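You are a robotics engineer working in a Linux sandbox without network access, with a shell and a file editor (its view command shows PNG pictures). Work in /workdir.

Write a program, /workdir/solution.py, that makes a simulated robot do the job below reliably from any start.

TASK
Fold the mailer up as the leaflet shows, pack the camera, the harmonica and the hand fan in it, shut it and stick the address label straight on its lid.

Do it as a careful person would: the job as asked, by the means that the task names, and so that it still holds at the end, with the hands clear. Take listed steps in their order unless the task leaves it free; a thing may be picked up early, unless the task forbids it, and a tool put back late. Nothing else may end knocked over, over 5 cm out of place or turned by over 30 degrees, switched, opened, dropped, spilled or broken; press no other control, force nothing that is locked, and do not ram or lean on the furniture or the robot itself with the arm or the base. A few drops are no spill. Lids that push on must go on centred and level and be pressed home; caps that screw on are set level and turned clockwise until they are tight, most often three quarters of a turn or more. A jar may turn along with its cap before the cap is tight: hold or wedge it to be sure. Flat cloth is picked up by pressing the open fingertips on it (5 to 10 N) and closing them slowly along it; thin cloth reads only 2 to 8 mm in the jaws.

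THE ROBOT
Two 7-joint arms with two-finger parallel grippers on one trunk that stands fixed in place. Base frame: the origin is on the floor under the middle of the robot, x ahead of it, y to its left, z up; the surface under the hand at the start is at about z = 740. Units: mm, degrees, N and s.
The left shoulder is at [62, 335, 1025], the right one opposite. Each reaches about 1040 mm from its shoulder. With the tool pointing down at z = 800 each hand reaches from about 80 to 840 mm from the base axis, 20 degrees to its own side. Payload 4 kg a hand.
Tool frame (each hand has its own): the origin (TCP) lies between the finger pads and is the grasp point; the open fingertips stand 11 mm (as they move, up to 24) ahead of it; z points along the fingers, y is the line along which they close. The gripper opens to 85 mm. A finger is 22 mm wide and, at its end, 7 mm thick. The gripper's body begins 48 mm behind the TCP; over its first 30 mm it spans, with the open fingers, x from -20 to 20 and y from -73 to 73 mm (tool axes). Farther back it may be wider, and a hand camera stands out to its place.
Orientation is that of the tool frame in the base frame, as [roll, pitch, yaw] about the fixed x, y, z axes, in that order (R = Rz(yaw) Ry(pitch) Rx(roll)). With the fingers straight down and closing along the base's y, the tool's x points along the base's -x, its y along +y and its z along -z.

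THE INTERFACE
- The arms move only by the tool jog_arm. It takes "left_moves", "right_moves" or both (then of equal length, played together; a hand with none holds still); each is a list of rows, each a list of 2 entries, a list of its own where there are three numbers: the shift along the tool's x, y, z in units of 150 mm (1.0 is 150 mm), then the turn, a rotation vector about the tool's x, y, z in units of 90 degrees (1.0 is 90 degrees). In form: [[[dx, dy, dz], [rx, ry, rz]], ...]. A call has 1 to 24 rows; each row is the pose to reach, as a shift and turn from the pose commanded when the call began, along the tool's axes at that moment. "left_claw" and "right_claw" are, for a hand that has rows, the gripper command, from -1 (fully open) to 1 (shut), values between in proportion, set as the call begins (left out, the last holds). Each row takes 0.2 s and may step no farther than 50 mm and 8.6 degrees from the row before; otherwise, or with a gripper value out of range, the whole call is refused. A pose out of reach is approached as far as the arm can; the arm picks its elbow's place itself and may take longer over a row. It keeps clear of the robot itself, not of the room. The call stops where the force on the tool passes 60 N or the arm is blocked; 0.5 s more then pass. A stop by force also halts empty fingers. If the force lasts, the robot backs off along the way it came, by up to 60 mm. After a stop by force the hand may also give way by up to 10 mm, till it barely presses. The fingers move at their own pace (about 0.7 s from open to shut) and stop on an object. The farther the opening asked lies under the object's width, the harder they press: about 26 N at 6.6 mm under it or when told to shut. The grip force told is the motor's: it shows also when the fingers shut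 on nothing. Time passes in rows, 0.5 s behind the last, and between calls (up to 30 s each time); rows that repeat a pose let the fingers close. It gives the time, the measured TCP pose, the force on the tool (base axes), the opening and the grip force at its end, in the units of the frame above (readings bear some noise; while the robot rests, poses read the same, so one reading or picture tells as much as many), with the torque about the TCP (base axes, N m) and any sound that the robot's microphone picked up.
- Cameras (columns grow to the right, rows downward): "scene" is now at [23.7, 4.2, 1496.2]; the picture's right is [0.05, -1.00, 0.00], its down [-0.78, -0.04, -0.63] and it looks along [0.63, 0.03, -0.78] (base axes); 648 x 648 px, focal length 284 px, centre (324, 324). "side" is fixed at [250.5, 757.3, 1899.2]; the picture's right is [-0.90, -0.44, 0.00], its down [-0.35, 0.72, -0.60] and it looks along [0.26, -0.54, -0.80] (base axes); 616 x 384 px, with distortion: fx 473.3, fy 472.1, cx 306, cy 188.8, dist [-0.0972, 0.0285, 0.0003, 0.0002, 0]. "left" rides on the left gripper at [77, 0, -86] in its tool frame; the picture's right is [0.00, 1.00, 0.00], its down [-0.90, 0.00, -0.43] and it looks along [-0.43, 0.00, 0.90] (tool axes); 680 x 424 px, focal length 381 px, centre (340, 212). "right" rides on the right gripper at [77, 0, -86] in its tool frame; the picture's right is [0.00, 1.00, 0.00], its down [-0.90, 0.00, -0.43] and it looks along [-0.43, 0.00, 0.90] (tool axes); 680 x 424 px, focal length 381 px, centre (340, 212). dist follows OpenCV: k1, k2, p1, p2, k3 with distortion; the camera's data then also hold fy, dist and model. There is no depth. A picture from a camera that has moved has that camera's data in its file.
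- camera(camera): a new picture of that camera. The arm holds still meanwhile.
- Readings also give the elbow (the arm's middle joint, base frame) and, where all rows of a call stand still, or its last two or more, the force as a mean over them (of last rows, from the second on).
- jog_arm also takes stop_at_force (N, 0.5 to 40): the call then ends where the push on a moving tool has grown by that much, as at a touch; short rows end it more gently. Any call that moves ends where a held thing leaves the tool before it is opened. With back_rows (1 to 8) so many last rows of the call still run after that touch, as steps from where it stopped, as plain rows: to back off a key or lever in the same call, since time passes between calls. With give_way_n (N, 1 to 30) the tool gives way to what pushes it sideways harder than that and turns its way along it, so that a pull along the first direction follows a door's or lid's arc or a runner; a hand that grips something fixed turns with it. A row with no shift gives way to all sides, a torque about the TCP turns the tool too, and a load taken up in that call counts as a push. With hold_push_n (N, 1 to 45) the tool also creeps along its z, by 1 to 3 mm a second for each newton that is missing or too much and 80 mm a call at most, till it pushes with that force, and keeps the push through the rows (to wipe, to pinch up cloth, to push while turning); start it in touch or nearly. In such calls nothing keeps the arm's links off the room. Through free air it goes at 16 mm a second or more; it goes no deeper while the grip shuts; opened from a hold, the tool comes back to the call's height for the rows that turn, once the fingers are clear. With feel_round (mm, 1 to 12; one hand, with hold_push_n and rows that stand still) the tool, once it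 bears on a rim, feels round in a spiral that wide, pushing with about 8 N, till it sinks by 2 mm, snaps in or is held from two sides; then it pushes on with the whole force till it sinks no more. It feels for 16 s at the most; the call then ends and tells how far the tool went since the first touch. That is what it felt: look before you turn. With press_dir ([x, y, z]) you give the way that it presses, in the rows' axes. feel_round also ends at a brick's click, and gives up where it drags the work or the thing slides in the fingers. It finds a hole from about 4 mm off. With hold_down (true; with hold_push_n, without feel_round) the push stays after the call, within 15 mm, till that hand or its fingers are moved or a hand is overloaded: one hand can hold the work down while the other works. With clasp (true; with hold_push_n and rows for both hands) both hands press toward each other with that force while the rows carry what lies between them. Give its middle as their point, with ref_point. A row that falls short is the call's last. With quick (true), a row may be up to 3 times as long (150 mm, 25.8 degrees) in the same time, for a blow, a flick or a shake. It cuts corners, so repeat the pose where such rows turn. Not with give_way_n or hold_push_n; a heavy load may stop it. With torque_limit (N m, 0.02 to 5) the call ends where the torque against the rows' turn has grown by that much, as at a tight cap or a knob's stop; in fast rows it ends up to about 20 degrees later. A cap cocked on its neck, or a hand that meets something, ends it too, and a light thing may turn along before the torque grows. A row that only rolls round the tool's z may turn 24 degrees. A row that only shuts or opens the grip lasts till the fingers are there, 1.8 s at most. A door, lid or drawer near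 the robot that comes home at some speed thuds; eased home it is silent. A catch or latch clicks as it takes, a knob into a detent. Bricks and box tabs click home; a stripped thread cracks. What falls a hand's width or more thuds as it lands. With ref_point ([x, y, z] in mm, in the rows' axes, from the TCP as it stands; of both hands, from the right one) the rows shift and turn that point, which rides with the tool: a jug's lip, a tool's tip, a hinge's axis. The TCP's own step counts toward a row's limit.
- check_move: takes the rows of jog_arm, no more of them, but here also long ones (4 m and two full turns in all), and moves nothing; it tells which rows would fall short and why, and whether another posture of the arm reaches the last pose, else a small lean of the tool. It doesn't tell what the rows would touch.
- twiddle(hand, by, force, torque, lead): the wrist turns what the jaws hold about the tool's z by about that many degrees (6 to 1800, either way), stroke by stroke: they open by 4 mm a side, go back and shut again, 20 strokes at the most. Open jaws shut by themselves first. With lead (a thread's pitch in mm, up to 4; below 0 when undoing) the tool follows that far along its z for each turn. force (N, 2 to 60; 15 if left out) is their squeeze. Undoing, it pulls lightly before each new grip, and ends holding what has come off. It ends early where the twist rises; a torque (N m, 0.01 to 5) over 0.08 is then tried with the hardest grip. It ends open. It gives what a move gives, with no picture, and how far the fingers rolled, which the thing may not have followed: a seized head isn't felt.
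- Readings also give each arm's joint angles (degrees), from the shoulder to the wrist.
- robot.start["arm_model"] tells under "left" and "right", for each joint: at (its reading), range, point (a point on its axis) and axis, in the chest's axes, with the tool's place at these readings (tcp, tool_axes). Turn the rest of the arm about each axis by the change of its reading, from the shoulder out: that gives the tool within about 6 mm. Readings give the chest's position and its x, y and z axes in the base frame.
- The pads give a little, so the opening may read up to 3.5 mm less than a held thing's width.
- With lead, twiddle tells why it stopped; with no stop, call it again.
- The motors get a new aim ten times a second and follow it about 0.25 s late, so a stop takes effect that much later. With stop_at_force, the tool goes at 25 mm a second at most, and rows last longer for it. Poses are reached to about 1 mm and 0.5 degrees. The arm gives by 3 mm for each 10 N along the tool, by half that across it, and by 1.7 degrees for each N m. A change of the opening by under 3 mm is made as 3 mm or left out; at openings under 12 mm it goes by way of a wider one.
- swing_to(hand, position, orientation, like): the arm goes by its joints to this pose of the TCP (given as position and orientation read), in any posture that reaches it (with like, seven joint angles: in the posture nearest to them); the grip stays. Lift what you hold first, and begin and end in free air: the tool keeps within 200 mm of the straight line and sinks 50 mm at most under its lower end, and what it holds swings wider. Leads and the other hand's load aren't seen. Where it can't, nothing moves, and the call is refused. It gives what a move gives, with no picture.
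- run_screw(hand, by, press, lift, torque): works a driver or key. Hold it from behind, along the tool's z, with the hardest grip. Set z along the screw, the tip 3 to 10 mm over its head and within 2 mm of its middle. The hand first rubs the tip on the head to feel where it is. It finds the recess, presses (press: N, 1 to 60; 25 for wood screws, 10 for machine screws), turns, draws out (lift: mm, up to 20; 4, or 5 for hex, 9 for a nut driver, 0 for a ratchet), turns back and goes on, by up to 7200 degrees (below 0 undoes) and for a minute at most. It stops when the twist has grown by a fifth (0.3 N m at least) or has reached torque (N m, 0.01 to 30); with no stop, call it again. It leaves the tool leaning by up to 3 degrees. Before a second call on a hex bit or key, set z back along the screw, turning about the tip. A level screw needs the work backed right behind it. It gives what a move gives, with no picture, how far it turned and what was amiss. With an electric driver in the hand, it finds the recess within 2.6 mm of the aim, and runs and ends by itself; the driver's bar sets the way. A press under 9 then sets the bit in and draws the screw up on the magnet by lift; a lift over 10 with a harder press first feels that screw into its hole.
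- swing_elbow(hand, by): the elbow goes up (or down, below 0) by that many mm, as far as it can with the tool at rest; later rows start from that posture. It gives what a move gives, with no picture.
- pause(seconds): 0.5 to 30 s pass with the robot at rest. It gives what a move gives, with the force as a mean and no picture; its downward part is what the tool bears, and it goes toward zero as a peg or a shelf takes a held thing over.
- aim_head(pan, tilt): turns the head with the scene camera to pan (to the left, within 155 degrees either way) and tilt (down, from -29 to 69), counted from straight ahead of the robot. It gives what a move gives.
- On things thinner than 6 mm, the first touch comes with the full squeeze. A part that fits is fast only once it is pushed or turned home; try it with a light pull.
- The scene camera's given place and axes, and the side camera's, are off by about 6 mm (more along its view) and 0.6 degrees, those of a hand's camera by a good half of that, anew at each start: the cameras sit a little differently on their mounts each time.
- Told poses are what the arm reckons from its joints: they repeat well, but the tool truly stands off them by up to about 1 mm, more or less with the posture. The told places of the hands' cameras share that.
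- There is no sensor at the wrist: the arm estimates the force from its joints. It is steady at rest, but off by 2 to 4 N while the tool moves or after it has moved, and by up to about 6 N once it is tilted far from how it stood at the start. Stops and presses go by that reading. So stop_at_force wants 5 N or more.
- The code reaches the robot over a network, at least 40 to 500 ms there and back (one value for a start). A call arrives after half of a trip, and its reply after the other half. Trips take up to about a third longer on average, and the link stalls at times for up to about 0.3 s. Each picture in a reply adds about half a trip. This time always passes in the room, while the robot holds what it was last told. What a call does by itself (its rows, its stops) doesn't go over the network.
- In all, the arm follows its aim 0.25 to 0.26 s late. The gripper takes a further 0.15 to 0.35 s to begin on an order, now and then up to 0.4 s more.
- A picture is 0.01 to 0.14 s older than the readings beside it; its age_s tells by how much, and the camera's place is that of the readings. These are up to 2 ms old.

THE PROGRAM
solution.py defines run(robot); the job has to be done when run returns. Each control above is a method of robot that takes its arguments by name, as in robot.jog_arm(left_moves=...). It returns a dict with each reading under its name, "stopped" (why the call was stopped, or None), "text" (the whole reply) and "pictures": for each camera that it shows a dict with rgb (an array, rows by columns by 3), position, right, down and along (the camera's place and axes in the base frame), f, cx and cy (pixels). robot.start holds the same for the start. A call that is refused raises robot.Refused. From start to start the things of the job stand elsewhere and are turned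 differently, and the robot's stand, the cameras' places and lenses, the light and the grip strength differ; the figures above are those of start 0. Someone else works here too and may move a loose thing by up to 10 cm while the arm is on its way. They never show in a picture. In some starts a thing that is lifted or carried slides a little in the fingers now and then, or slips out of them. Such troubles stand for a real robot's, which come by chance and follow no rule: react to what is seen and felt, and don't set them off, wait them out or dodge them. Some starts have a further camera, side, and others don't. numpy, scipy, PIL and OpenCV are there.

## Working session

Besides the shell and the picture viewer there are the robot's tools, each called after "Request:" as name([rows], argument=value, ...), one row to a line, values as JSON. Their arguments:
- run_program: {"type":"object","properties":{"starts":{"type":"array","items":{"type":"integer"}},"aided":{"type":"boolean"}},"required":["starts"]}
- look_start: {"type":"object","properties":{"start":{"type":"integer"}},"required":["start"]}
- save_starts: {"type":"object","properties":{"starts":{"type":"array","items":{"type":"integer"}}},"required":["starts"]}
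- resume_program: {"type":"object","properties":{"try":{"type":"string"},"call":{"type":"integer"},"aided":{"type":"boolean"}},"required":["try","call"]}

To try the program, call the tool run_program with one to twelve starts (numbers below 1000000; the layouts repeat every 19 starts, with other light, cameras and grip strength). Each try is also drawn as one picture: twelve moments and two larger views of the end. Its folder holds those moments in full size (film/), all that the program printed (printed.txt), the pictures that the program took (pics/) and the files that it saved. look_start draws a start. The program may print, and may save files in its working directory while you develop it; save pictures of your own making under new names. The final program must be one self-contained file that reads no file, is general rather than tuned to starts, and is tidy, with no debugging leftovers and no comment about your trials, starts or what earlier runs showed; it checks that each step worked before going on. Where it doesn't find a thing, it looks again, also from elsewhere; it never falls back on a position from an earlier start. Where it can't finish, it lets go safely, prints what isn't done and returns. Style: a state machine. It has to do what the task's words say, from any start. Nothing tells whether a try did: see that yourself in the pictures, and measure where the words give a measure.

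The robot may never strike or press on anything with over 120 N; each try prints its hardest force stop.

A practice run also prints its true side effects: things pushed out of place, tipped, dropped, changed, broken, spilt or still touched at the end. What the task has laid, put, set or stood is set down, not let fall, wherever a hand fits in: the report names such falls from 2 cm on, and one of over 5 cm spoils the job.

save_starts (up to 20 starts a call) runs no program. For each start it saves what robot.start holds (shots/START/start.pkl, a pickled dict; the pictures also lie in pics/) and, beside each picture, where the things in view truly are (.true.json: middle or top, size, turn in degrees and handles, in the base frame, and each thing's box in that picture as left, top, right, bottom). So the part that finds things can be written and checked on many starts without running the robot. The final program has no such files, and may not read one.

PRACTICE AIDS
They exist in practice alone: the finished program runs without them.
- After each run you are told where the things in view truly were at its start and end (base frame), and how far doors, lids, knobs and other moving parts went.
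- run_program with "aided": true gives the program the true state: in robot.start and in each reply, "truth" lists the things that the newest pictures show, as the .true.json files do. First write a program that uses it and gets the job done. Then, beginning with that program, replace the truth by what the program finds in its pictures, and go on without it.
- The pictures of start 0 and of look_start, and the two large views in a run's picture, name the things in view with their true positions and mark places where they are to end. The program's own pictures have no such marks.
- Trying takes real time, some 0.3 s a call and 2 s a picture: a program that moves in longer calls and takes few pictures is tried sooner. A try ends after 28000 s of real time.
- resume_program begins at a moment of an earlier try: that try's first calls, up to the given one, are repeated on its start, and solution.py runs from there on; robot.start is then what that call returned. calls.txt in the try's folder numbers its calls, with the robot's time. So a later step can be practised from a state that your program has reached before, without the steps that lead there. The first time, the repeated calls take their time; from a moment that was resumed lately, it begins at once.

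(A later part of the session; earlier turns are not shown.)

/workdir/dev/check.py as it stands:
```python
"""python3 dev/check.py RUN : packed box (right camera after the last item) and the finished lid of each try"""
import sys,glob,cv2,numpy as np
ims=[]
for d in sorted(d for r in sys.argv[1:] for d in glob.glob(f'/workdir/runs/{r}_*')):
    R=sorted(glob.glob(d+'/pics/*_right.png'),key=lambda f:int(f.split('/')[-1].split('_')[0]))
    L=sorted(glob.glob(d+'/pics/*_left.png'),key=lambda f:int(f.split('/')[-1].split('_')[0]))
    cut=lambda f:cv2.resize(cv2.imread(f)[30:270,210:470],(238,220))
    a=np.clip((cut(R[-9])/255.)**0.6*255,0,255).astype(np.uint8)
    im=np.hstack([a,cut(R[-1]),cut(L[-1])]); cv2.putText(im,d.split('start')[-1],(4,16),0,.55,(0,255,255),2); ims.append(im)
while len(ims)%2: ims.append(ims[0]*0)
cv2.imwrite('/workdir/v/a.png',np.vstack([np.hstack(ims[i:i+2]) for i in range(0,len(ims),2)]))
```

Request:
run_program(starts=[4022,4010,4012,4013,4014,4015,4016,4017,4018,4020,4021])

```text
start 4022: the program ran to its end; ended at 841 s after 442 calls; force stops 0; side effects: none; picture: runs/150_start4022/film.png
truly, at the start (base frame, mm): mailer middle [505.0, -29.0, 741.0], turned -90.0 degrees; camera middle [814.0, -415.0, 750.0], turned 115.0 degrees; mailer inside top [509.0, -29.0, 743.0], turned -90.0 degrees; harmonica middle [621.0, -341.0, 749.0], turned -19.0 degrees; hand fan middle [853.0, -231.0, 748.0], turned -142.0 degrees; address label middle [713.0, 365.0, 815.0], turned -94.0 degrees; mailer left wall top middle [506.0, 147.0, 741.0], turned to 0.0 degrees (shut 90.0, open 0.0); mailer left inner wall middle [507.0, 184.0, 741.0], turned to 0.0 degrees (shut 90.0, open 0.0); mailer left outer wall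 middle [506.0, 109.0, 741.0], turned to 0.0 degrees (shut 90.0, open 0.0); mailer right inner wall middle [504.0, -242.0, 741.0], turned to 0.0 degrees (shut 90.0, open 0.0); mailer left back ear middle [603.0, 99.0, 741.0], turned to 0.0 degrees (shut 90.0, open 0.0); mailer right wall top middle [504.0, -205.0, 741.0], turned to 0.0 degrees (shut 90.0, open 0.0); mailer left front ear middle [409.0, 100.0, 741.0], turned to -0.0 degrees (shut 90.0, open 0.0); mailer right outer wall middle [505.0, -167.0, 741.0], turned to 0.0 degrees (shut 90.0, open 0.0); mailer left lid wing middle [702.0, 87.0, 741.0], turned to 0.0 degrees (shut 90.0, open 0.0); mailer right back ear middle [602.0, -159.0, 741.0], turned to 0.0 degrees (shut 90.0, open 0.0)
truly, at the end (base frame, mm): mailer middle [476.0, 8.0, 741.0], turned -89.0 degrees; camera middle [479.0, 35.0, 753.0], turned -179.0 degrees; mailer inside top [480.0, 8.0, 743.0], turned -89.0 degrees; harmonica middle [479.0, -28.0, 752.0], turned 1.0 degrees; hand fan middle [468.0, 10.0, 771.0], turned -89.0 degrees; address label middle [481.0, 8.0, 810.0], turned -89.0 degrees; mailer left wall top middle [475.0, 109.0, 811.0], turned to 89.8 degrees (shut 90.0, open 0.0); mailer right wall top middle [477.0, -92.0, 810.0], turned to 92.4 degrees (shut 90.0, open 0.0); mailer right outer wall middle [477.0, -95.0, 776.0], turned to 89.6 degrees (shut 90.0, open 0.0); mailer left outer wall middle [475.0, 112.0, 776.0], turned to 89.6 degrees (shut 90.0, open 0.0); mailer right lid wing middle [478.0, -81.0, 782.0], turned to 94.8 degrees (shut 90.0, open 0.0); mailer left lid wing middle [476.0, 98.0, 782.0], turned to 95.6 degrees (shut 90.0, open 0.0); mailer right front ear middle [442.0, -92.0, 775.0], turned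 to 89.6 degrees (shut 90.0, open 0.0); mailer left front ear middle [439.0, 108.0, 775.0], turned to 89.6 degrees (shut 90.0, open 0.0); mailer left inner wall middle [475.0, 105.0, 777.0], turned to 89.6 degrees (shut 90.0, open 0.0); mailer right inner wall middle [477.0, -88.0, 776.0], turned to 87.0 degrees (shut 90.0, open 0.0)
truly, parts that move: mailer left wall top turns from 90 (shut) to 0 (open) degrees: 0 at the start, -1.1 to 98.9 on the way, 89.8 at the end; mailer left inner wall turns from 90 (shut) to 0 (open) degrees: 0 at the start, 0 to 108.6 on the way, 89.6 at the end; mailer left outer wall turns from 90 (shut) to 0 (open) degrees: 0 at the start, 0 to 90.4 on the way, 89.6 at the end; mailer right inner wall turns from 90 (shut) to 0 (open) degrees: 0 at the start, -0.2 to 110.1 on the way, 87 at the end; mailer left back ear turns from 90 (shut) to 0 (open) degrees: 0 at the start, -2.3 to 90 on the way, 89.6 at the end; mailer right wall top turns from 90 (shut) to 0 (open) degrees: 0 at the start, -0.2 to 99 on the way, 92.4 at the end; mailer left front ear turns from 90 (shut) to 0 (open) degrees: -0 at the start, -78 to 166.6 on the way, 89.6 at the end; mailer right outer wall turns from 90 (shut) to 0 (open) degrees: 0 at the start, 0 to 90.4 on the way, 89.6 at the end

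start 4010: the program ran to its end; ended at 782 s after 394 calls; force stops 0; side effects: none; picture: runs/150_start4010/film.png
truly, at the start (base frame, mm): mailer middle [404.0, -94.0, 741.0], turned -72.0 degrees; camera middle [464.0, -458.0, 750.0], turned 7.0 degrees; mailer inside top [408.0, -93.0, 743.0], turned -72.0 degrees; harmonica middle [351.0, -401.0, 749.0], turned -138.0 degrees; hand fan middle [656.0, -388.0, 748.0], turned -165.0 degrees; address label middle [597.0, 216.0, 815.0], turned -79.0 degrees; mailer left outer wall middle [362.0, 37.0, 741.0], turned to 0.0 degrees (shut 90.0, open 0.0); mailer left wall top middle [351.0, 73.0, 741.0], turned to 0.0 degrees (shut 90.0, open 0.0); mailer left front ear middle [273.0, -1.0, 741.0], turned to -0.0 degrees (shut 90.0, open 0.0); mailer left back ear middle [458.0, 58.0, 741.0], turned to 0.0 degrees (shut 90.0, open 0.0); mailer left inner wall middle [339.0, 109.0, 741.0], turned to 0.0 degrees (shut 90.0, open 0.0); mailer front wall middle [311.0, -124.0, 741.0], turned to 0.0 degrees (shut 90.0, open 0.0); mailer back wall middle [498.0, -64.0, 741.0], turned to -0.0 degrees (shut 90.0, open 0.0); mailer left lid wing middle [555.0, 78.0, 741.0], turned to 0.0 degrees (shut 90.0, open 0.0); mailer right inner wall middle [469.0, -297.0, 741.0], turned to 0.0 degrees (shut 90.0, open 0.0); mailer lid middle [591.0, -35.0, 741.0], turned to -0.0 degrees (shut 90.0, open 0.0)
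truly, at the end (base frame, mm): mailer middle [470.0, 9.0, 741.0], turned -91.0 degrees; camera middle [470.0, 35.0, 753.0], turned 179.0 degrees; mailer inside top [474.0, 9.0, 743.0], turned -91.0 degrees; harmonica middle [469.0, -27.0, 752.0], turned 0.0 degrees; hand fan middle [459.0, 9.0, 771.0], turned -91.0 degrees; address label middle [474.0, 8.0, 810.0], turned -90.0 degrees; mailer right wall top middle [468.0, -91.0, 810.0], turned to 92.2 degrees (shut 90.0, open 0.0); mailer left wall top middle [471.0, 109.0, 811.0], turned to 89.3 degrees (shut 90.0, open 0.0); mailer right outer wall middle [468.0, -95.0, 776.0], turned to 89.6 degrees (shut 90.0, open 0.0); mailer right lid wing middle [469.0, -82.0, 782.0], turned to 93.9 degrees (shut 90.0, open 0.0); mailer right front ear middle [433.0, -91.0, 775.0], turned to 89.6 degrees (shut 90.0, open 0.0); mailer left outer wall middle [471.0, 112.0, 776.0], turned to 89.6 degrees (shut 90.0, open 0.0); mailer left lid wing middle [472.0, 99.0, 782.0], turned to 94.0 degrees (shut 90.0, open 0.0); mailer right inner wall middle [468.0, -88.0, 776.0], turned to 87.2 degrees (shut 90.0, open 0.0); mailer left front ear middle [435.0, 109.0, 775.0], turned to 89.6 degrees (shut 90.0, open 0.0); mailer left inner wall middle [471.0, 105.0, 777.0], turned to 90.1 degrees (shut 90.0, open 0.0)
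truly, parts that move: mailer left outer wall turns from 90 (shut) to 0 (open) degrees: 0 at the start, 0 to 90.4 on the way, 89.6 at the end; mailer left wall top turns from 90 (shut) to 0 (open) degrees: 0 at the start, -1.3 to 98.9 on the way, 89.3 at the end; mailer left front ear turns from 90 (shut) to 0 (open) degrees: -0 at the start, -78.8 to 170.5 on the way, 89.6 at the end; mailer left back ear turns from 90 (shut) to 0 (open) degrees: 0 at the start, -2.6 to 90 on the way, 89.6 at the end; mailer left inner wall turns from 90 (shut) to 0 (open) degrees: 0 at the start, 0 to 107 on the way, 90.1 at the end; mailer front wall turns from 90 (shut) to 0 (open) degrees: 0 at the start, 0 to 161.8 on the way, 89.4 at the end; mailer back wall turns from 90 (shut) to 0 (open) degrees: -0 at the start, -0 to 91.1 on the way, 90.6 at the end; mailer left lid wing turns from 90 (shut) to 0 (open) degrees: 0 at the start, 0 to 167.6 on the way, 94 at the end

start 4012: the program ran to its end; ended at 924 s after 447 calls; force stops 0; side effects: none; picture: runs/150_start4012/film.png
truly, at the start (base frame, mm): mailer middle [524.0, -70.0, 741.0], turned -113.0 degrees; camera middle [361.0, -322.0, 750.0], turned 7.0 degrees; mailer inside top [528.0, -72.0, 743.0], turned -113.0 degrees; harmonica middle [659.0, -388.0, 749.0], turned 107.0 degrees; hand fan middle [545.0, -408.0, 748.0], turned -126.0 degrees; address label middle [560.0, 243.0, 815.0], turned -72.0 degrees; mailer front wall middle [434.0, -32.0, 741.0], turned to 0.0 degrees (shut 90.0, open 0.0); mailer right inner wall middle [440.0, -266.0, 741.0], turned to 0.0 degrees (shut 90.0, open 0.0); mailer left front ear middle [486.0, 86.0, 741.0], turned to -0.0 degrees (shut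 90.0, open 0.0); mailer right front ear middle [384.0, -150.0, 741.0], turned to -0.0 degrees (shut 90.0, open 0.0); mailer right wall top middle [454.0, -232.0, 741.0], turned to 0.0 degrees (shut 90.0, open 0.0); mailer right back ear middle [562.0, -227.0, 741.0], turned to 0.0 degrees (shut 90.0, open 0.0); mailer right outer wall middle [469.0, -197.0, 741.0], turned to 0.0 degrees (shut 90.0, open 0.0); mailer left outer wall middle [579.0, 56.0, 741.0], turned to 0.0 degrees (shut 90.0, open 0.0); mailer left wall top middle [594.0, 91.0, 741.0], turned to 0.0 degrees (shut 90.0, open 0.0); mailer right lid wing middle [657.0, -257.0, 741.0], turned to 0.0 degrees (shut 90.0, open 0.0)
truly, at the end (base frame, mm): mailer middle [463.0, 8.0, 741.0], turned -89.0 degrees; camera middle [463.0, 34.0, 753.0], turned -179.0 degrees; mailer inside top [467.0, 8.0, 743.0], turned -89.0 degrees; harmonica middle [465.0, -29.0, 752.0], turned -179.0 degrees; hand fan middle [453.0, 6.0, 771.0], turned -90.0 degrees; address label middle [461.0, 8.0, 810.0], turned -88.0 degrees; mailer left wall top middle [462.0, 109.0, 811.0], turned to 90.0 degrees (shut 90.0, open 0.0); mailer right wall top middle [464.0, -92.0, 811.0], turned to 90.3 degrees (shut 90.0, open 0.0); mailer left outer wall middle [462.0, 112.0, 776.0], turned to 89.6 degrees (shut 90.0, open 0.0); mailer right outer wall middle [464.0, -95.0, 776.0], turned to 89.6 degrees (shut 90.0, open 0.0); mailer left lid wing middle [463.0, 98.0, 782.0], turned to 94.7 degrees (shut 90.0, open 0.0); mailer right lid wing middle [465.0, -82.0, 782.0], turned to 94.6 degrees (shut 90.0, open 0.0); mailer right front ear middle [428.0, -92.0, 775.0], turned to 89.6 degrees (shut 90.0, open 0.0); mailer left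 front ear middle [426.0, 108.0, 775.0], turned to 89.6 degrees (shut 90.0, open 0.0); mailer left inner wall middle [462.0, 105.0, 777.0], turned to 89.4 degrees (shut 90.0, open 0.0); mailer right inner wall middle [464.0, -88.0, 776.0], turned to 89.2 degrees (shut 90.0, open 0.0)
truly, parts that move: mailer front wall turns from 90 (shut) to 0 (open) degrees: 0 at the start, 0 to 161.6 on the way, 89.4 at the end; mailer right inner wall turns from 90 (shut) to 0 (open) degrees: 0 at the start, -0.3 to 106.9 on the way, 89.2 at the end; mailer left front ear turns from 90 (shut) to 0 (open) degrees: -0 at the start, -78.8 to 168.9 on the way, 89.6 at the end; mailer right front ear turns from 90 (shut) to 0 (open) degrees: -0 at the start, -78.8 to 169.8 on the way, 89.6 at the end; mailer right wall top turns from 90 (shut) to 0 (open) degrees: 0 at the start, -0.2 to 99.1 on the way, 90.3 at the end; mailer right back ear turns from 90 (shut) to 0 (open) degrees: 0 at the start, -2.8 to 90 on the way, 89.6 at the end; mailer right outer wall turns from 90 (shut) to 0 (open) degrees: 0 at the start, 0 to 90.4 on the way, 89.6 at the end; mailer left outer wall turns from 90 (shut) to 0 (open) degrees: 0 at the start, 0 to 90.4 on the way, 89.6 at the end

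start 4013: the program ran to its end; ended at 896 s after 461 calls; force stops 0; side effects: none; picture: runs/150_start4013/film.png
truly, at the start (base frame, mm): mailer middle [546.0, -128.0, 741.0], turned -42.0 degrees; camera middle [398.0, -498.0, 750.0], turned -142.0 degrees; mailer inside top [548.0, -125.0, 743.0], turned -42.0 degrees; harmonica middle [504.0, -377.0, 749.0], turned -69.0 degrees; hand fan middle [638.0, -416.0, 748.0], turned 122.0 degrees; address label middle [385.0, 234.0, 815.0], turned -102.0 degrees; mailer left back ear middle [514.0, 31.0, 741.0], turned to 0.0 degrees (shut 90.0, open 0.0); mailer left wall top middle [414.0, -11.0, 741.0], turned to 0.0 degrees (shut 90.0, open 0.0); mailer left outer wall middle [443.0, -36.0, 741.0], turned to 0.0 degrees (shut 90.0, open 0.0); mailer left inner wall middle [386.0, 14.0, 741.0], turned to 0.0 degrees (shut 90.0, open 0.0); mailer left lid wing middle [588.0, 97.0, 741.0], turned to 0.0 degrees (shut 90.0, open 0.0); label feeder middle [422.0, 226.0, 777.0], turned -102.0 degrees; mailer left front ear middle [385.0, -115.0, 741.0], turned to -0.0 degrees (shut 90.0, open 0.0); mailer back wall middle [611.0, -54.0, 741.0], turned to -0.0 degrees (shut 90.0, open 0.0); mailer right front ear middle [577.0, -286.0, 741.0], turned to -0.0 degrees (shut 90.0, open 0.0); mailer lid middle [676.0, 19.0, 741.0], turned to -0.0 degrees (shut 90.0, open 0.0)
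truly, at the end (base frame, mm): mailer middle [463.0, 11.0, 741.0], turned -91.0 degrees; camera middle [465.0, 37.0, 753.0], turned -1.0 degrees; mailer inside top [467.0, 11.0, 743.0], turned -91.0 degrees; harmonica middle [462.0, -24.0, 752.0], turned -1.0 degrees; address label middle [466.0, 12.0, 810.0], turned -91.0 degrees; mailer right wall top middle [460.0, -89.0, 811.0], turned to 90.3 degrees (shut 90.0, open 0.0); mailer left wall top middle [465.0, 111.0, 811.0], turned to 90.1 degrees (shut 90.0, open 0.0); label feeder middle [422.0, 226.0, 777.0], turned -102.0 degrees; mailer right outer wall middle [460.0, -93.0, 776.0], turned to 89.6 degrees (shut 90.0, open 0.0); mailer right lid wing middle [462.0, -79.0, 782.0], turned to 93.9 degrees (shut 90.0, open 0.0); mailer left outer wall middle [465.0, 114.0, 776.0], turned to 89.6 degrees (shut 90.0, open 0.0); mailer left lid wing middle [466.0, 100.0, 782.0], turned to 95.6 degrees (shut 90.0, open 0.0); mailer left front ear middle [430.0, 112.0, 775.0], turned to 89.6 degrees (shut 90.0, open 0.0); mailer right front ear middle [425.0, -89.0, 775.0], turned to 89.6 degrees (shut 90.0, open 0.0); mailer right inner wall middle [461.0, -86.0, 776.0], turned to 89.1 degrees (shut 90.0, open 0.0); mailer left inner wall middle [465.0, 107.0, 776.0], turned to 89.3 degrees (shut 90.0, open 0.0)
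truly, parts that move: mailer left back ear turns from 90 (shut) to 0 (open) degrees: 0 at the start, -2.7 to 90 on the way, 89.6 at the end; mailer left wall top turns from 90 (shut) to 0 (open) degrees: 0 at the start, -0.9 to 98.7 on the way, 90.1 at the end; mailer left outer wall turns from 90 (shut) to 0 (open) degrees: 0 at the start, 0 to 90.4 on the way, 89.6 at the end; mailer left inner wall turns from 90 (shut) to 0 (open) degrees: 0 at the start, 0 to 105.6 on the way, 89.3 at the end; mailer left lid wing turns from 90 (shut) to 0 (open) degrees: 0 at the start, 0 to 169.6 on the way, 95.6 at the end; mailer left front ear turns from 90 (shut) to 0 (open) degrees: -0 at the start, -78.8 to 170.3 on the way, 89.6 at the end; mailer back wall turns from 90 (shut) to 0 (open) degrees: -0 at the start, -0 to 91.1 on the way, 90.6 at the end; mailer right front ear turns from 90 (shut) to 0 (open) degrees: -0 at the start, -78.8 to 168.6 on the way, 89.6 at the end

start 4014: the program ran to its end; ended at 794 s after 417 calls; force stops 0; side effects: none; picture: runs/150_start4014/film.png
truly, at the start (base frame, mm): mailer middle [393.0, 14.0, 741.0], turned -79.0 degrees; camera middle [378.0, -306.0, 750.0], turned -161.0 degrees; mailer inside top [397.0, 15.0, 743.0], turned -79.0 degrees; harmonica middle [539.0, -393.0, 749.0], turned -64.0 degrees; hand fan middle [581.0, -215.0, 748.0], turned -141.0 degrees; address label middle [535.0, 439.0, 815.0], turned -100.0 degrees; mailer left lid wing middle [562.0, 168.0, 741.0], turned to 0.0 degrees (shut 90.0, open 0.0); mailer left back ear middle [463.0, 159.0, 741.0], turned to 0.0 degrees (shut 90.0, open 0.0); mailer lid middle [585.0, 52.0, 741.0], turned to -0.0 degrees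 (shut 90.0, open 0.0); mailer back wall middle [490.0, 33.0, 741.0], turned to -0.0 degrees (shut 90.0, open 0.0); mailer left outer wall middle [366.0, 149.0, 741.0], turned to 0.0 degrees (shut 90.0, open 0.0); mailer left wall top middle [359.0, 187.0, 741.0], turned to 0.0 degrees (shut 90.0, open 0.0); mailer tuck flap middle [676.0, 70.0, 741.0], turned to -0.0 degrees (shut 90.0, open 0.0); mailer left inner wall middle [351.0, 223.0, 741.0], turned to 0.0 degrees (shut 90.0, open 0.0); mailer right lid wing middle [608.0, -63.0, 741.0], turned to 0.0 degrees (shut 90.0, open 0.0); mailer right inner wall middle [434.0, -195.0, 741.0], turned to 0.0 degrees (shut 90.0, open 0.0)
truly, at the end (base frame, mm): mailer middle [464.0, 8.0, 741.0], turned -91.0 degrees; camera middle [462.0, 36.0, 753.0], turned -1.0 degrees; mailer inside top [468.0, 8.0, 743.0], turned -91.0 degrees; harmonica middle [465.0, -26.0, 752.0], turned -1.0 degrees; hand fan middle [452.0, 12.0, 771.0], turned -89.0 degrees; address label middle [467.0, 7.0, 810.0], turned -91.0 degrees; mailer right wall top middle [463.0, -93.0, 810.0], turned to 94.0 degrees (shut 90.0, open 0.0); mailer left wall top middle [466.0, 108.0, 811.0], turned to 88.7 degrees (shut 90.0, open 0.0); mailer right outer wall middle [463.0, -96.0, 776.0], turned to 89.6 degrees (shut 90.0, open 0.0); mailer right lid wing middle [464.0, -82.0, 782.0], turned to 94.5 degrees (shut 90.0, open 0.0); mailer left outer wall middle [466.0, 111.0, 776.0], turned to 89.6 degrees (shut 90.0, open 0.0); mailer right front ear middle [427.0, -92.0, 775.0], turned to 89.6 degrees (shut 90.0, open 0.0); mailer left lid wing middle [467.0, 98.0, 782.0], turned to 94.5 degrees (shut 90.0, open 0.0); mailer left front ear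 middle [430.0, 108.0, 775.0], turned to 89.6 degrees (shut 90.0, open 0.0); mailer right inner wall middle [463.0, -89.0, 776.0], turned to 85.4 degrees (shut 90.0, open 0.0); mailer left inner wall middle [466.0, 104.0, 777.0], turned to 90.7 degrees (shut 90.0, open 0.0)
truly, parts that move: mailer left lid wing turns from 90 (shut) to 0 (open) degrees: 0 at the start, 0 to 167.7 on the way, 94.5 at the end; mailer left back ear turns from 90 (shut) to 0 (open) degrees: 0 at the start, -3.7 to 90 on the way, 89.6 at the end; mailer lid turns from 90 (shut) to 0 (open) degrees: -0 at the start, -17.6 to 91.5 on the way, 91.5 at the end; mailer back wall turns from 90 (shut) to 0 (open) degrees: -0 at the start, -0 to 91.1 on the way, 90.6 at the end; mailer left outer wall turns from 90 (shut) to 0 (open) degrees: 0 at the start, 0 to 90.4 on the way, 89.6 at the end; mailer left wall top turns from 90 (shut) to 0 (open) degrees: 0 at the start, -1.2 to 98.5 on the way, 88.7 at the end; mailer tuck flap turns from 90 (shut) to 0 (open) degrees: -0 at the start, -0.6 to 112 on the way, 88.1 at the end; mailer left inner wall turns from 90 (shut) to 0 (open) degrees: 0 at the start, 0 to 103.3 on the way, 90.7 at the end

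start 4015: the program ran to its end; ended at 769 s after 417 calls; force stops 0; side effects: none; picture: runs/150_start4015/film.png
truly, at the start (base frame, mm): mailer middle [564.0, -92.0, 741.0], turned -84.0 degrees; camera middle [448.0, -330.0, 750.0], turned -33.0 degrees; mailer inside top [568.0, -92.0, 743.0], turned -84.0 degrees; harmonica middle [701.0, -403.0, 749.0], turned -85.0 degrees; hand fan middle [527.0, -522.0, 748.0], turned -108.0 degrees; address label middle [676.0, 193.0, 815.0], turned -89.0 degrees; mailer left front ear middle [453.0, 25.0, 741.0], turned to -0.0 degrees (shut 90.0, open 0.0); mailer front wall middle [466.0, -103.0, 741.0], turned to 0.0 degrees (shut 90.0, open 0.0); mailer left outer wall middle [549.0, 45.0, 741.0], turned to 0.0 degrees (shut 90.0, open 0.0); mailer left wall top middle [545.0, 83.0, 741.0], turned to 0.0 degrees (shut 90.0, open 0.0); mailer right inner wall middle [586.0, -304.0, 741.0], turned to 0.0 degrees (shut 90.0, open 0.0); mailer left inner wall middle [541.0, 120.0, 741.0], turned to 0.0 degrees (shut 90.0, open 0.0); mailer right wall top middle [582.0, -267.0, 741.0], turned to 0.0 degrees (shut 90.0, open 0.0); mailer right front ear middle [481.0, -231.0, 741.0], turned to -0.0 degrees (shut 90.0, open 0.0); mailer right outer wall middle [578.0, -230.0, 741.0], turned to 0.0 degrees (shut 90.0, open 0.0); mailer left back ear middle [647.0, 46.0, 741.0], turned to 0.0 degrees (shut 90.0, open 0.0)
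truly, at the end (base frame, mm): mailer middle [466.0, 10.0, 741.0], turned -90.0 degrees; mailer inside top [470.0, 10.0, 743.0], turned -90.0 degrees; harmonica middle [468.0, -25.0, 752.0], turned 0.0 degrees; hand fan middle [455.0, 10.0, 771.0], turned -87.0 degrees; address label middle [469.0, 10.0, 810.0], turned -90.0 degrees; mailer left wall top middle [466.0, 110.0, 811.0], turned to 89.6 degrees (shut 90.0, open 0.0); mailer right wall top middle [466.0, -90.0, 810.0], turned to 91.6 degrees (shut 90.0, open 0.0); mailer left outer wall middle [466.0, 113.0, 776.0], turned to 89.6 degrees (shut 90.0, open 0.0); mailer left lid wing middle [467.0, 100.0, 782.0], turned to 93.0 degrees (shut 90.0, open 0.0); mailer right outer wall middle [466.0, -94.0, 776.0], turned to 89.6 degrees (shut 90.0, open 0.0); mailer right lid wing middle [467.0, -80.0, 782.0], turned to 95.0 degrees (shut 90.0, open 0.0); mailer left front ear middle [430.0, 110.0, 775.0], turned to 89.6 degrees (shut 90.0, open 0.0); mailer left inner wall middle [466.0, 106.0, 777.0], turned to 89.8 degrees (shut 90.0, open 0.0); mailer right inner wall middle [466.0, -87.0, 776.0], turned to 87.8 degrees (shut 90.0, open 0.0); mailer left back ear middle [500.0, 110.0, 774.0], turned to 89.6 degrees (shut 90.0, open 0.0); mailer right back ear middle [501.0, -90.0, 774.0], turned to 89.6 degrees (shut 90.0, open 0.0)
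truly, parts that move: mailer left front ear turns from 90 (shut) to 0 (open) degrees: -0 at the start, -78.5 to 170.8 on the way, 89.6 at the end; mailer front wall turns from 90 (shut) to 0 (open) degrees: 0 at the start, 0 to 161.3 on the way, 89.4 at the end; mailer left outer wall turns from 90 (shut) to 0 (open) degrees: 0 at the start, 0 to 90.4 on the way, 89.6 at the end; mailer left wall top turns from 90 (shut) to 0 (open) degrees: 0 at the start, -1.1 to 98.6 on the way, 89.6 at the end; mailer right inner wall turns from 90 (shut) to 0 (open) degrees: 0 at the start, -0.2 to 100.7 on the way, 87.8 at the end; mailer left inner wall turns from 90 (shut) to 0 (open) degrees: 0 at the start, 0 to 110.1 on the way, 89.8 at the end; mailer right wall top turns from 90 (shut) to 0 (open) degrees: 0 at the start, -0.2 to 99.2 on the way, 91.6 at the end; mailer right front ear turns from 90 (shut) to 0 (open) degrees: -0 at the start, -78.5 to 167 on the way, 89.6 at the end

start 4016: the program ran to its end; ended at 737 s after 397 calls; force stops 0; side effects: none; picture: runs/150_start4016/film.png
truly, at the start (base frame, mm): mailer middle [448.0, 117.0, 741.0], turned -150.0 degrees; camera middle [310.0, -281.0, 750.0], turned 32.0 degrees; mailer inside top [450.0, 113.0, 743.0], turned -150.0 degrees; harmonica middle [423.0, -309.0, 749.0], turned -123.0 degrees; hand fan middle [588.0, -410.0, 748.0], turned 93.0 degrees; address label middle [444.0, 424.0, 815.0], turned -84.0 degrees; mailer front wall middle [399.0, 201.0, 741.0], turned to 0.0 degrees (shut 90.0, open 0.0); mailer left front ear middle [511.0, 265.0, 741.0], turned to -0.0 degrees (shut 90.0, open 0.0); mailer right lid wing middle [444.0, -112.0, 741.0], turned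 to 0.0 degrees (shut 90.0, open 0.0); mailer right front ear middle [288.0, 136.0, 741.0], turned to -0.0 degrees (shut 90.0, open 0.0); mailer left outer wall middle [567.0, 186.0, 741.0], turned to 0.0 degrees (shut 90.0, open 0.0); mailer tuck flap middle [593.0, -133.0, 741.0], turned to -0.0 degrees (shut 90.0, open 0.0); mailer right outer wall middle [329.0, 47.0, 741.0], turned to 0.0 degrees (shut 90.0, open 0.0); mailer back wall middle [497.0, 31.0, 741.0], turned to -0.0 degrees (shut 90.0, open 0.0); mailer left wall top middle [600.0, 205.0, 741.0], turned to 0.0 degrees (shut 90.0, open 0.0); mailer right wall top middle [296.0, 28.0, 741.0], turned to 0.0 degrees (shut 90.0, open 0.0)
truly, at the end (base frame, mm): mailer middle [467.0, 12.0, 741.0], turned -90.0 degrees; camera middle [468.0, 37.0, 753.0], turned 180.0 degrees; mailer inside top [471.0, 12.0, 743.0], turned -90.0 degrees; harmonica middle [467.0, -24.0, 752.0], turned 0.0 degrees; hand fan middle [458.0, 13.0, 771.0], turned 90.0 degrees; address label middle [473.0, 14.0, 810.0], turned -90.0 degrees; mailer left wall top middle [468.0, 112.0, 810.0], turned to 91.0 degrees (shut 90.0, open 0.0); mailer right wall top middle [467.0, -88.0, 811.0], turned to 90.4 degrees (shut 90.0, open 0.0); mailer left outer wall middle [468.0, 115.0, 776.0], turned to 89.6 degrees (shut 90.0, open 0.0); mailer right outer wall middle [467.0, -92.0, 776.0], turned to 89.6 degrees (shut 90.0, open 0.0); mailer left lid wing middle [469.0, 102.0, 782.0], turned to 93.6 degrees (shut 90.0, open 0.0); mailer right lid wing middle [468.0, -78.0, 782.0], turned to 94.0 degrees (shut 90.0, open 0.0); mailer left front ear middle [433.0, 112.0, 775.0], turned to 89.6 degrees (shut 90.0, open 0.0); mailer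 right front ear middle [431.0, -88.0, 775.0], turned to 89.6 degrees (shut 90.0, open 0.0); mailer left inner wall middle [468.0, 108.0, 776.0], turned to 88.4 degrees (shut 90.0, open 0.0); mailer right inner wall middle [467.0, -85.0, 776.0], turned to 89.1 degrees (shut 90.0, open 0.0)
truly, parts that move: mailer front wall turns from 90 (shut) to 0 (open) degrees: 0 at the start, 0 to 161.3 on the way, 89.4 at the end; mailer left front ear turns from 90 (shut) to 0 (open) degrees: -0 at the start, -78.5 to 170.3 on the way, 89.6 at the end; mailer right lid wing turns from 90 (shut) to 0 (open) degrees: 0 at the start, 0 to 168.2 on the way, 94 at the end; mailer right front ear turns from 90 (shut) to 0 (open) degrees: -0 at the start, -78.5 to 168.2 on the way, 89.6 at the end; mailer left outer wall turns from 90 (shut) to 0 (open) degrees: 0 at the start, 0 to 90.4 on the way, 89.6 at the end; mailer tuck flap turns from 90 (shut) to 0 (open) degrees: -0 at the start, -0.4 to 111.6 on the way, 88.1 at the end; mailer right outer wall turns from 90 (shut) to 0 (open) degrees: 0 at the start, 0 to 90.4 on the way, 89.6 at the end; mailer back wall turns from 90 (shut) to 0 (open) degrees: -0 at the start, -0 to 91.1 on the way, 90.6 at the end

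start 4017: the program ran to its end; ended at 805 s after 407 calls; force stops 0; side effects: none; picture: runs/150_start4017/film.png
truly, at the start (base frame, mm): mailer middle [397.0, -11.0, 741.0], turned -65.0 degrees; camera middle [352.0, -453.0, 750.0], turned -124.0 degrees; mailer inside top [401.0, -9.0, 743.0], turned -65.0 degrees; harmonica middle [587.0, -250.0, 749.0], turned -118.0 degrees; hand fan middle [596.0, -421.0, 748.0], turned 126.0 degrees; address label middle [353.0, 381.0, 815.0], turned -118.0 degrees; mailer lid middle [574.0, 73.0, 741.0], turned to -0.0 degrees (shut 90.0, open 0.0); mailer back wall middle [486.0, 31.0, 741.0], turned to -0.0 degrees (shut 90.0, open 0.0); mailer left lid wing middle [524.0, 179.0, 741.0], turned to 0.0 degrees (shut 90.0, open 0.0); mailer tuck flap middle [658.0, 113.0, 741.0], turned to -0.0 degrees (shut 90.0, open 0.0); mailer left back ear middle [430.0, 147.0, 741.0], turned to 0.0 degrees (shut 90.0, open 0.0); mailer right lid wing middle [625.0, -34.0, 741.0], turned to 0.0 degrees (shut 90.0, open 0.0); mailer right back ear middle [540.0, -86.0, 741.0], turned to 0.0 degrees (shut 90.0, open 0.0); mailer left outer wall middle [338.0, 113.0, 741.0], turned to 0.0 degrees (shut 90.0, open 0.0); mailer left wall top middle [321.0, 148.0, 741.0], turned to 0.0 degrees (shut 90.0, open 0.0); mailer right outer wall middle [456.0, -136.0, 741.0], turned to 0.0 degrees (shut 90.0, open 0.0)
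truly, at the end (base frame, mm): mailer middle [460.0, 5.0, 741.0], turned -91.0 degrees; camera middle [463.0, 31.0, 753.0], turned -1.0 degrees; mailer inside top [464.0, 4.0, 743.0], turned -91.0 degrees; harmonica middle [464.0, -30.0, 752.0], turned 0.0 degrees; hand fan middle [449.0, 8.0, 771.0], turned 90.0 degrees; address label middle [458.0, 4.0, 810.0], turned -90.0 degrees; mailer left wall top middle [462.0, 105.0, 811.0], turned to 88.9 degrees (shut 90.0, open 0.0); mailer right wall top middle [459.0, -96.0, 810.0], turned to 93.2 degrees (shut 90.0, open 0.0); mailer left outer wall middle [462.0, 108.0, 776.0], turned to 89.6 degrees (shut 90.0, open 0.0); label feeder middle [387.0, 362.0, 777.0], turned -118.0 degrees; mailer left lid wing middle [463.0, 95.0, 782.0], turned to 93.5 degrees (shut 90.0, open 0.0); mailer right outer wall middle [459.0, -99.0, 776.0], turned to 89.6 degrees (shut 90.0, open 0.0); mailer right lid wing middle [460.0, -85.0, 782.0], turned to 94.9 degrees (shut 90.0, open 0.0); mailer left front ear middle [426.0, 105.0, 775.0], turned to 89.6 degrees (shut 90.0, open 0.0); mailer left inner wall middle [462.0, 101.0, 777.0], turned to 90.5 degrees (shut 90.0, open 0.0); mailer right front ear middle [423.0, -95.0, 775.0], turned to 89.6 degrees (shut 90.0, open 0.0)
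truly, parts that move: mailer lid turns from 90 (shut) to 0 (open) degrees: -0 at the start, -14.2 to 91.5 on the way, 91.5 at the end; mailer back wall turns from 90 (shut) to 0 (open) degrees: -0 at the start, -0 to 91.1 on the way, 90.6 at the end; mailer left lid wing turns from 90 (shut) to 0 (open) degrees: 0 at the start, 0 to 167.6 on the way, 93.5 at the end; mailer tuck flap turns from 90 (shut) to 0 (open) degrees: -0 at the start, -0.9 to 112.7 on the way, 88.1 at the end; mailer left back ear turns from 90 (shut) to 0 (open) degrees: 0 at the start, -2.8 to 90 on the way, 89.6 at the end; mailer right lid wing turns from 90 (shut) to 0 (open) degrees: 0 at the start, 0 to 169.5 on the way, 94.9 at the end; mailer right back ear turns from 90 (shut) to 0 (open) degrees: 0 at the start, -2.8 to 91.2 on the way, 89.6 at the end; mailer left outer wall turns from 90 (shut) to 0 (open) degrees: 0 at the start, 0 to 90.4 on the way, 89.6 at the end

start 4018: the program ran to its end; ended at 894 s after 407 calls; force stops 0; side effects: none; picture: runs/150_start4018/film.png
truly, at the start (base frame, mm): mailer middle [411.0, 51.0, 741.0], turned -120.0 degrees; camera middle [404.0, -245.0, 750.0], turned 15.0 degrees; mailer inside top [415.0, 49.0, 743.0], turned -120.0 degrees; harmonica middle [358.0, -389.0, 749.0], turned -28.0 degrees; hand fan middle [677.0, -355.0, 748.0], turned 20.0 degrees; address label middle [401.0, 359.0, 815.0], turned -80.0 degrees; mailer right lid wing middle [522.0, -149.0, 741.0], turned to 0.0 degrees (shut 90.0, open 0.0); mailer left outer wall middle [480.0, 171.0, 741.0], turned to 0.0 degrees (shut 90.0, open 0.0); mailer left wall top middle [499.0, 204.0, 741.0], turned to 0.0 degrees (shut 90.0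, open 0.0); mailer left front ear middle [391.0, 211.0, 741.0], turned to -0.0 degrees (shut 90.0, open 0.0); mailer left back ear middle [560.0, 114.0, 741.0], turned to 0.0 degrees (shut 90.0, open 0.0); mailer front wall middle [326.0, 100.0, 741.0], turned to 0.0 degrees (shut 90.0, open 0.0); mailer right back ear middle [431.0, -109.0, 741.0], turned to 0.0 degrees (shut 90.0, open 0.0); mailer back wall middle [497.0, 2.0, 741.0], turned to -0.0 degrees (shut 90.0, open 0.0); mailer left inner wall middle [518.0, 236.0, 741.0], turned to 0.0 degrees (shut 90.0, open 0.0); mailer tuck flap middle [661.0, -93.0, 741.0], turned to -0.0 degrees (shut 90.0, open 0.0)
truly, at the end (base frame, mm): mailer middle [460.0, 10.0, 741.0], turned -89.0 degrees; camera middle [462.0, 36.0, 753.0], turned -179.0 degrees; mailer inside top [464.0, 10.0, 743.0], turned -89.0 degrees; harmonica middle [464.0, -24.0, 752.0], turned 1.0 degrees; hand fan middle [450.0, 11.0, 771.0], turned 91.0 degrees; address label middle [464.0, 10.0, 810.0], turned -89.0 degrees; mailer left wall top middle [459.0, 110.0, 811.0], turned to 89.1 degrees (shut 90.0, open 0.0); mailer right wall top middle [461.0, -91.0, 810.0], turned to 91.8 degrees (shut 90.0, open 0.0); label feeder middle [438.0, 366.0, 777.0], turned -80.0 degrees; mailer left outer wall middle [459.0, 113.0, 776.0], turned to 89.6 degrees (shut 90.0, open 0.0); mailer right outer wall middle [462.0, -94.0, 776.0], turned to 89.6 degrees (shut 90.0, open 0.0); mailer left lid wing middle [460.0, 99.0, 782.0], turned to 95.5 degrees (shut 90.0, open 0.0); mailer right lid wing middle [462.0, -80.0, 782.0], turned to 95.8 degrees (shut 90.0, open 0.0); mailer right front ear middle [426.0, -91.0, 775.0], turned to 89.6 degrees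 (shut 90.0, open 0.0); mailer left front ear middle [423.0, 109.0, 775.0], turned to 89.6 degrees (shut 90.0, open 0.0); mailer left inner wall middle [459.0, 106.0, 777.0], turned to 90.3 degrees (shut 90.0, open 0.0)
truly, parts that move: mailer right lid wing turns from 90 (shut) to 0 (open) degrees: 0 at the start, 0 to 169.2 on the way, 95.8 at the end; mailer left outer wall turns from 90 (shut) to 0 (open) degrees: 0 at the start, 0 to 90.4 on the way, 89.6 at the end; mailer left wall top turns from 90 (shut) to 0 (open) degrees: 0 at the start, -1.2 to 98.8 on the way, 89.1 at the end; mailer left front ear turns from 90 (shut) to 0 (open) degrees: -0 at the start, -78.6 to 167.8 on the way, 89.6 at the end; mailer left back ear turns from 90 (shut) to 0 (open) degrees: 0 at the start, -3.2 to 90 on the way, 89.6 at the end; mailer front wall turns from 90 (shut) to 0 (open) degrees: 0 at the start, 0 to 161.4 on the way, 89.4 at the end; mailer right back ear turns from 90 (shut) to 0 (open) degrees: 0 at the start, -3.2 to 90 on the way, 89.6 at the end; mailer back wall turns from 90 (shut) to 0 (open) degrees: -0 at the start, -0 to 91.1 on the way, 90.6 at the end

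start 4020: the program ran to its end; ended at 784 s after 412 calls; force stops 0; side effects: none; picture: runs/150_start4020/film.png
truly, at the start (base frame, mm): mailer middle [554.0, 13.0, 741.0], turned -41.0 degrees; camera middle [572.0, -248.0, 750.0], turned -179.0 degrees; mailer inside top [557.0, 16.0, 743.0], turned -41.0 degrees; harmonica middle [621.0, -343.0, 749.0], turned 55.0 degrees; hand fan middle [741.0, -315.0, 748.0], turned 103.0 degrees; address label middle [663.0, 395.0, 815.0], turned -109.0 degrees; mailer left back ear middle [521.0, 171.0, 741.0], turned to 0.0 degrees (shut 90.0, open 0.0); mailer left outer wall middle [450.0, 103.0, 741.0], turned to 0.0 degrees (shut 90.0, open 0.0); mailer back wall middle [619.0, 87.0, 741.0], turned to -0.0 degrees (shut 90.0, open 0.0); mailer left wall top middle [421.0, 128.0, 741.0], turned to 0.0 degrees (shut 90.0, open 0.0); mailer left lid wing middle [594.0, 238.0, 741.0], turned to 0.0 degrees (shut 90.0, open 0.0); mailer left inner wall middle [393.0, 153.0, 741.0], turned to 0.0 degrees (shut 90.0, open 0.0); mailer lid middle [682.0, 160.0, 741.0], turned to -0.0 degrees (shut 90.0, open 0.0); mailer left front ear middle [393.0, 24.0, 741.0], turned to -0.0 degrees (shut 90.0, open 0.0); mailer front wall middle [490.0, -61.0, 741.0], turned to 0.0 degrees (shut 90.0, open 0.0); mailer right back ear middle [715.0, 2.0, 741.0], turned to 0.0 degrees (shut 90.0, open 0.0)
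truly, at the end (base frame, mm): mailer middle [467.0, 10.0, 741.0], turned -91.0 degrees; camera middle [469.0, 36.0, 753.0], turned 179.0 degrees; mailer inside top [471.0, 10.0, 743.0], turned -91.0 degrees; harmonica middle [467.0, -25.0, 752.0], turned 179.0 degrees; hand fan middle [457.0, 11.0, 771.0], turned 89.0 degrees; address label middle [464.0, 9.0, 810.0], turned -90.0 degrees; mailer left wall top middle [468.0, 110.0, 811.0], turned to 90.1 degrees (shut 90.0, open 0.0); mailer right wall top middle [466.0, -90.0, 811.0], turned to 90.1 degrees (shut 90.0, open 0.0); mailer left outer wall middle [468.0, 113.0, 776.0], turned to 89.6 degrees (shut 90.0, open 0.0); mailer left lid wing middle [469.0, 100.0, 782.0], turned to 93.2 degrees (shut 90.0, open 0.0); mailer right outer wall middle [466.0, -94.0, 776.0], turned to 89.6 degrees (shut 90.0, open 0.0); mailer right lid wing middle [467.0, -80.0, 782.0], turned to 94.2 degrees (shut 90.0, open 0.0); mailer left front ear middle [433.0, 110.0, 775.0], turned to 89.6 degrees (shut 90.0, open 0.0); mailer right front ear middle [431.0, -90.0, 775.0], turned to 89.6 degrees (shut 90.0, open 0.0); mailer left inner wall middle [468.0, 106.0, 776.0], turned to 89.3 degrees (shut 90.0, open 0.0); mailer right inner wall middle [466.0, -87.0, 776.0], turned to 89.3 degrees (shut 90.0, open 0.0)
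truly, parts that move: mailer left back ear turns from 90 (shut) to 0 (open) degrees: 0 at the start, -2.6 to 90 on the way, 89.6 at the end; mailer left outer wall turns from 90 (shut) to 0 (open) degrees: 0 at the start, 0 to 90.4 on the way, 89.6 at the end; mailer back wall turns from 90 (shut) to 0 (open) degrees: -0 at the start, -0 to 91.1 on the way, 90.6 at the end; mailer left wall top turns from 90 (shut) to 0 (open) degrees: 0 at the start, -1.1 to 98.7 on the way, 90.1 at the end; mailer left lid wing turns from 90 (shut) to 0 (open) degrees: 0 at the start, 0 to 166.1 on the way, 93.2 at the end; mailer left inner wall turns from 90 (shut) to 0 (open) degrees: 0 at the start, 0 to 106.7 on the way, 89.3 at the end; mailer lid turns from 90 (shut) to 0 (open) degrees: -0 at the start, -15.9 to 91.5 on the way, 91.5 at the end; mailer left front ear turns from 90 (shut) to 0 (open) degrees: -0 at the start, -77.6 to 169.6 on the way, 89.6 at the end

start 4021: the program ran to its end; ended at 895 s after 399 calls; force stops 0; side effects: none; picture: runs/150_start4021/film.png
truly, at the start (base frame, mm): mailer middle [536.0, -117.0, 741.0], turned -85.0 degrees; camera middle [709.0, -342.0, 750.0], turned -167.0 degrees; mailer inside top [540.0, -116.0, 743.0], turned -85.0 degrees; harmonica middle [476.0, -480.0, 749.0], turned -35.0 degrees; hand fan middle [592.0, -492.0, 748.0], turned 104.0 degrees; address label middle [521.0, 295.0, 815.0], turned -58.0 degrees; mailer right inner wall middle [553.0, -329.0, 741.0], turned to 0.0 degrees (shut 90.0, open 0.0); mailer right wall top middle [550.0, -292.0, 741.0], turned to 0.0 degrees (shut 90.0, open 0.0); mailer right front ear middle [449.0, -253.0, 741.0], turned to -0.0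 degrees (shut 90.0, open 0.0); mailer right outer wall middle [547.0, -254.0, 741.0], turned to 0.0 degrees (shut 90.0, open 0.0); mailer left wall top middle [521.0, 58.0, 741.0], turned to 0.0 degrees (shut 90.0, open 0.0); mailer left front ear middle [428.0, 4.0, 741.0], turned to -0.0 degrees (shut 90.0, open 0.0); mailer left inner wall middle [518.0, 96.0, 741.0], turned to 0.0 degrees (shut 90.0, open 0.0); mailer left outer wall middle [524.0, 21.0, 741.0], turned to 0.0 degrees (shut 90.0, open 0.0); mailer left back ear middle [622.0, 20.0, 741.0], turned to 0.0 degrees (shut 90.0, open 0.0); mailer right back ear middle [643.0, -237.0, 741.0], turned to 0.0 degrees (shut 90.0, open 0.0)
truly, at the end (base frame, mm): mailer middle [463.0, 10.0, 741.0], turned -91.0 degrees; camera middle [466.0, 36.0, 753.0], turned -1.0 degrees; mailer inside top [467.0, 10.0, 743.0], turned -91.0 degrees; harmonica middle [465.0, -25.0, 752.0], turned -2.0 degrees; hand fan middle [450.0, 13.0, 771.0], turned 90.0 degrees; address label middle [466.0, 8.0, 810.0], turned -92.0 degrees; mailer right wall top middle [460.0, -90.0, 810.0], turned to 91.2 degrees (shut 90.0, open 0.0); mailer left wall top middle [465.0, 110.0, 811.0], turned to 88.9 degrees (shut 90.0, open 0.0); mailer right outer wall middle [460.0, -94.0, 776.0], turned to 89.6 degrees (shut 90.0, open 0.0); mailer right lid wing middle [461.0, -79.0, 782.0], turned to 95.9 degrees (shut 90.0, open 0.0); mailer left outer wall middle [465.0, 113.0, 776.0], turned to 89.6 degrees (shut 90.0, open 0.0); mailer left lid wing middle [466.0, 100.0, 782.0], turned to 93.1 degrees (shut 90.0, open 0.0); mailer left front ear middle [430.0, 111.0, 775.0], turned to 89.6 degrees (shut 90.0, open 0.0); mailer right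 front ear middle [425.0, -89.0, 775.0], turned to 89.6 degrees (shut 90.0, open 0.0); mailer right inner wall middle [460.0, -86.0, 776.0], turned to 88.2 degrees (shut 90.0, open 0.0); mailer left inner wall middle [465.0, 106.0, 777.0], turned to 90.5 degrees (shut 90.0, open 0.0)
truly, parts that move: mailer right inner wall turns from 90 (shut) to 0 (open) degrees: 0 at the start, 0 to 100.5 on the way, 88.2 at the end; mailer right wall top turns from 90 (shut) to 0 (open) degrees: 0 at the start, 0 to 99.2 on the way, 91.2 at the end; mailer right front ear turns from 90 (shut) to 0 (open) degrees: -0 at the start, -78.4 to 167.8 on the way, 89.6 at the end; mailer right outer wall turns from 90 (shut) to 0 (open) degrees: 0 at the start, 0 to 90.4 on the way, 89.6 at the end; mailer left wall top turns from 90 (shut) to 0 (open) degrees: 0 at the start, -1.1 to 98.7 on the way, 88.9 at the end; mailer left front ear turns from 90 (shut) to 0 (open) degrees: -0 at the start, -78.4 to 170.2 on the way, 89.6 at the end; mailer left inner wall turns from 90 (shut) to 0 (open) degrees: 0 at the start, 0 to 108.5 on the way, 90.5 at the end; mailer left outer wall turns from 90 (shut) to 0 (open) degrees: 0 at the start, 0 to 90.4 on the way, 89.6 at the end
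```

```bash
cd /workdir && python3 dev/check.py 150; for d in runs/150_*; do echo $d $(grep swing_to $d/calls.txt | awk '{printf "%s ",$1}'); done; ls runs | tail -15; wc solution.py
```

```text
runs/150_start4010 2
runs/150_start4012 2 47 51 105
runs/150_start4013 2 70 307 310
runs/150_start4014
runs/150_start4015 2
runs/150_start4016
runs/150_start4017 2
runs/150_start4018
runs/150_start4020
runs/150_start4021 2
runs/150_start4022 2 141 144
147_start4009
147_start4011
148_start3015
149_start2018
150_start4010
150_start4012
150_start4013
150_start4014
150_start4015
150_start4016
150_start4017
150_start4018
150_start4020
150_start4021
150_start4022
 1856 11346 94601 solution.py
```

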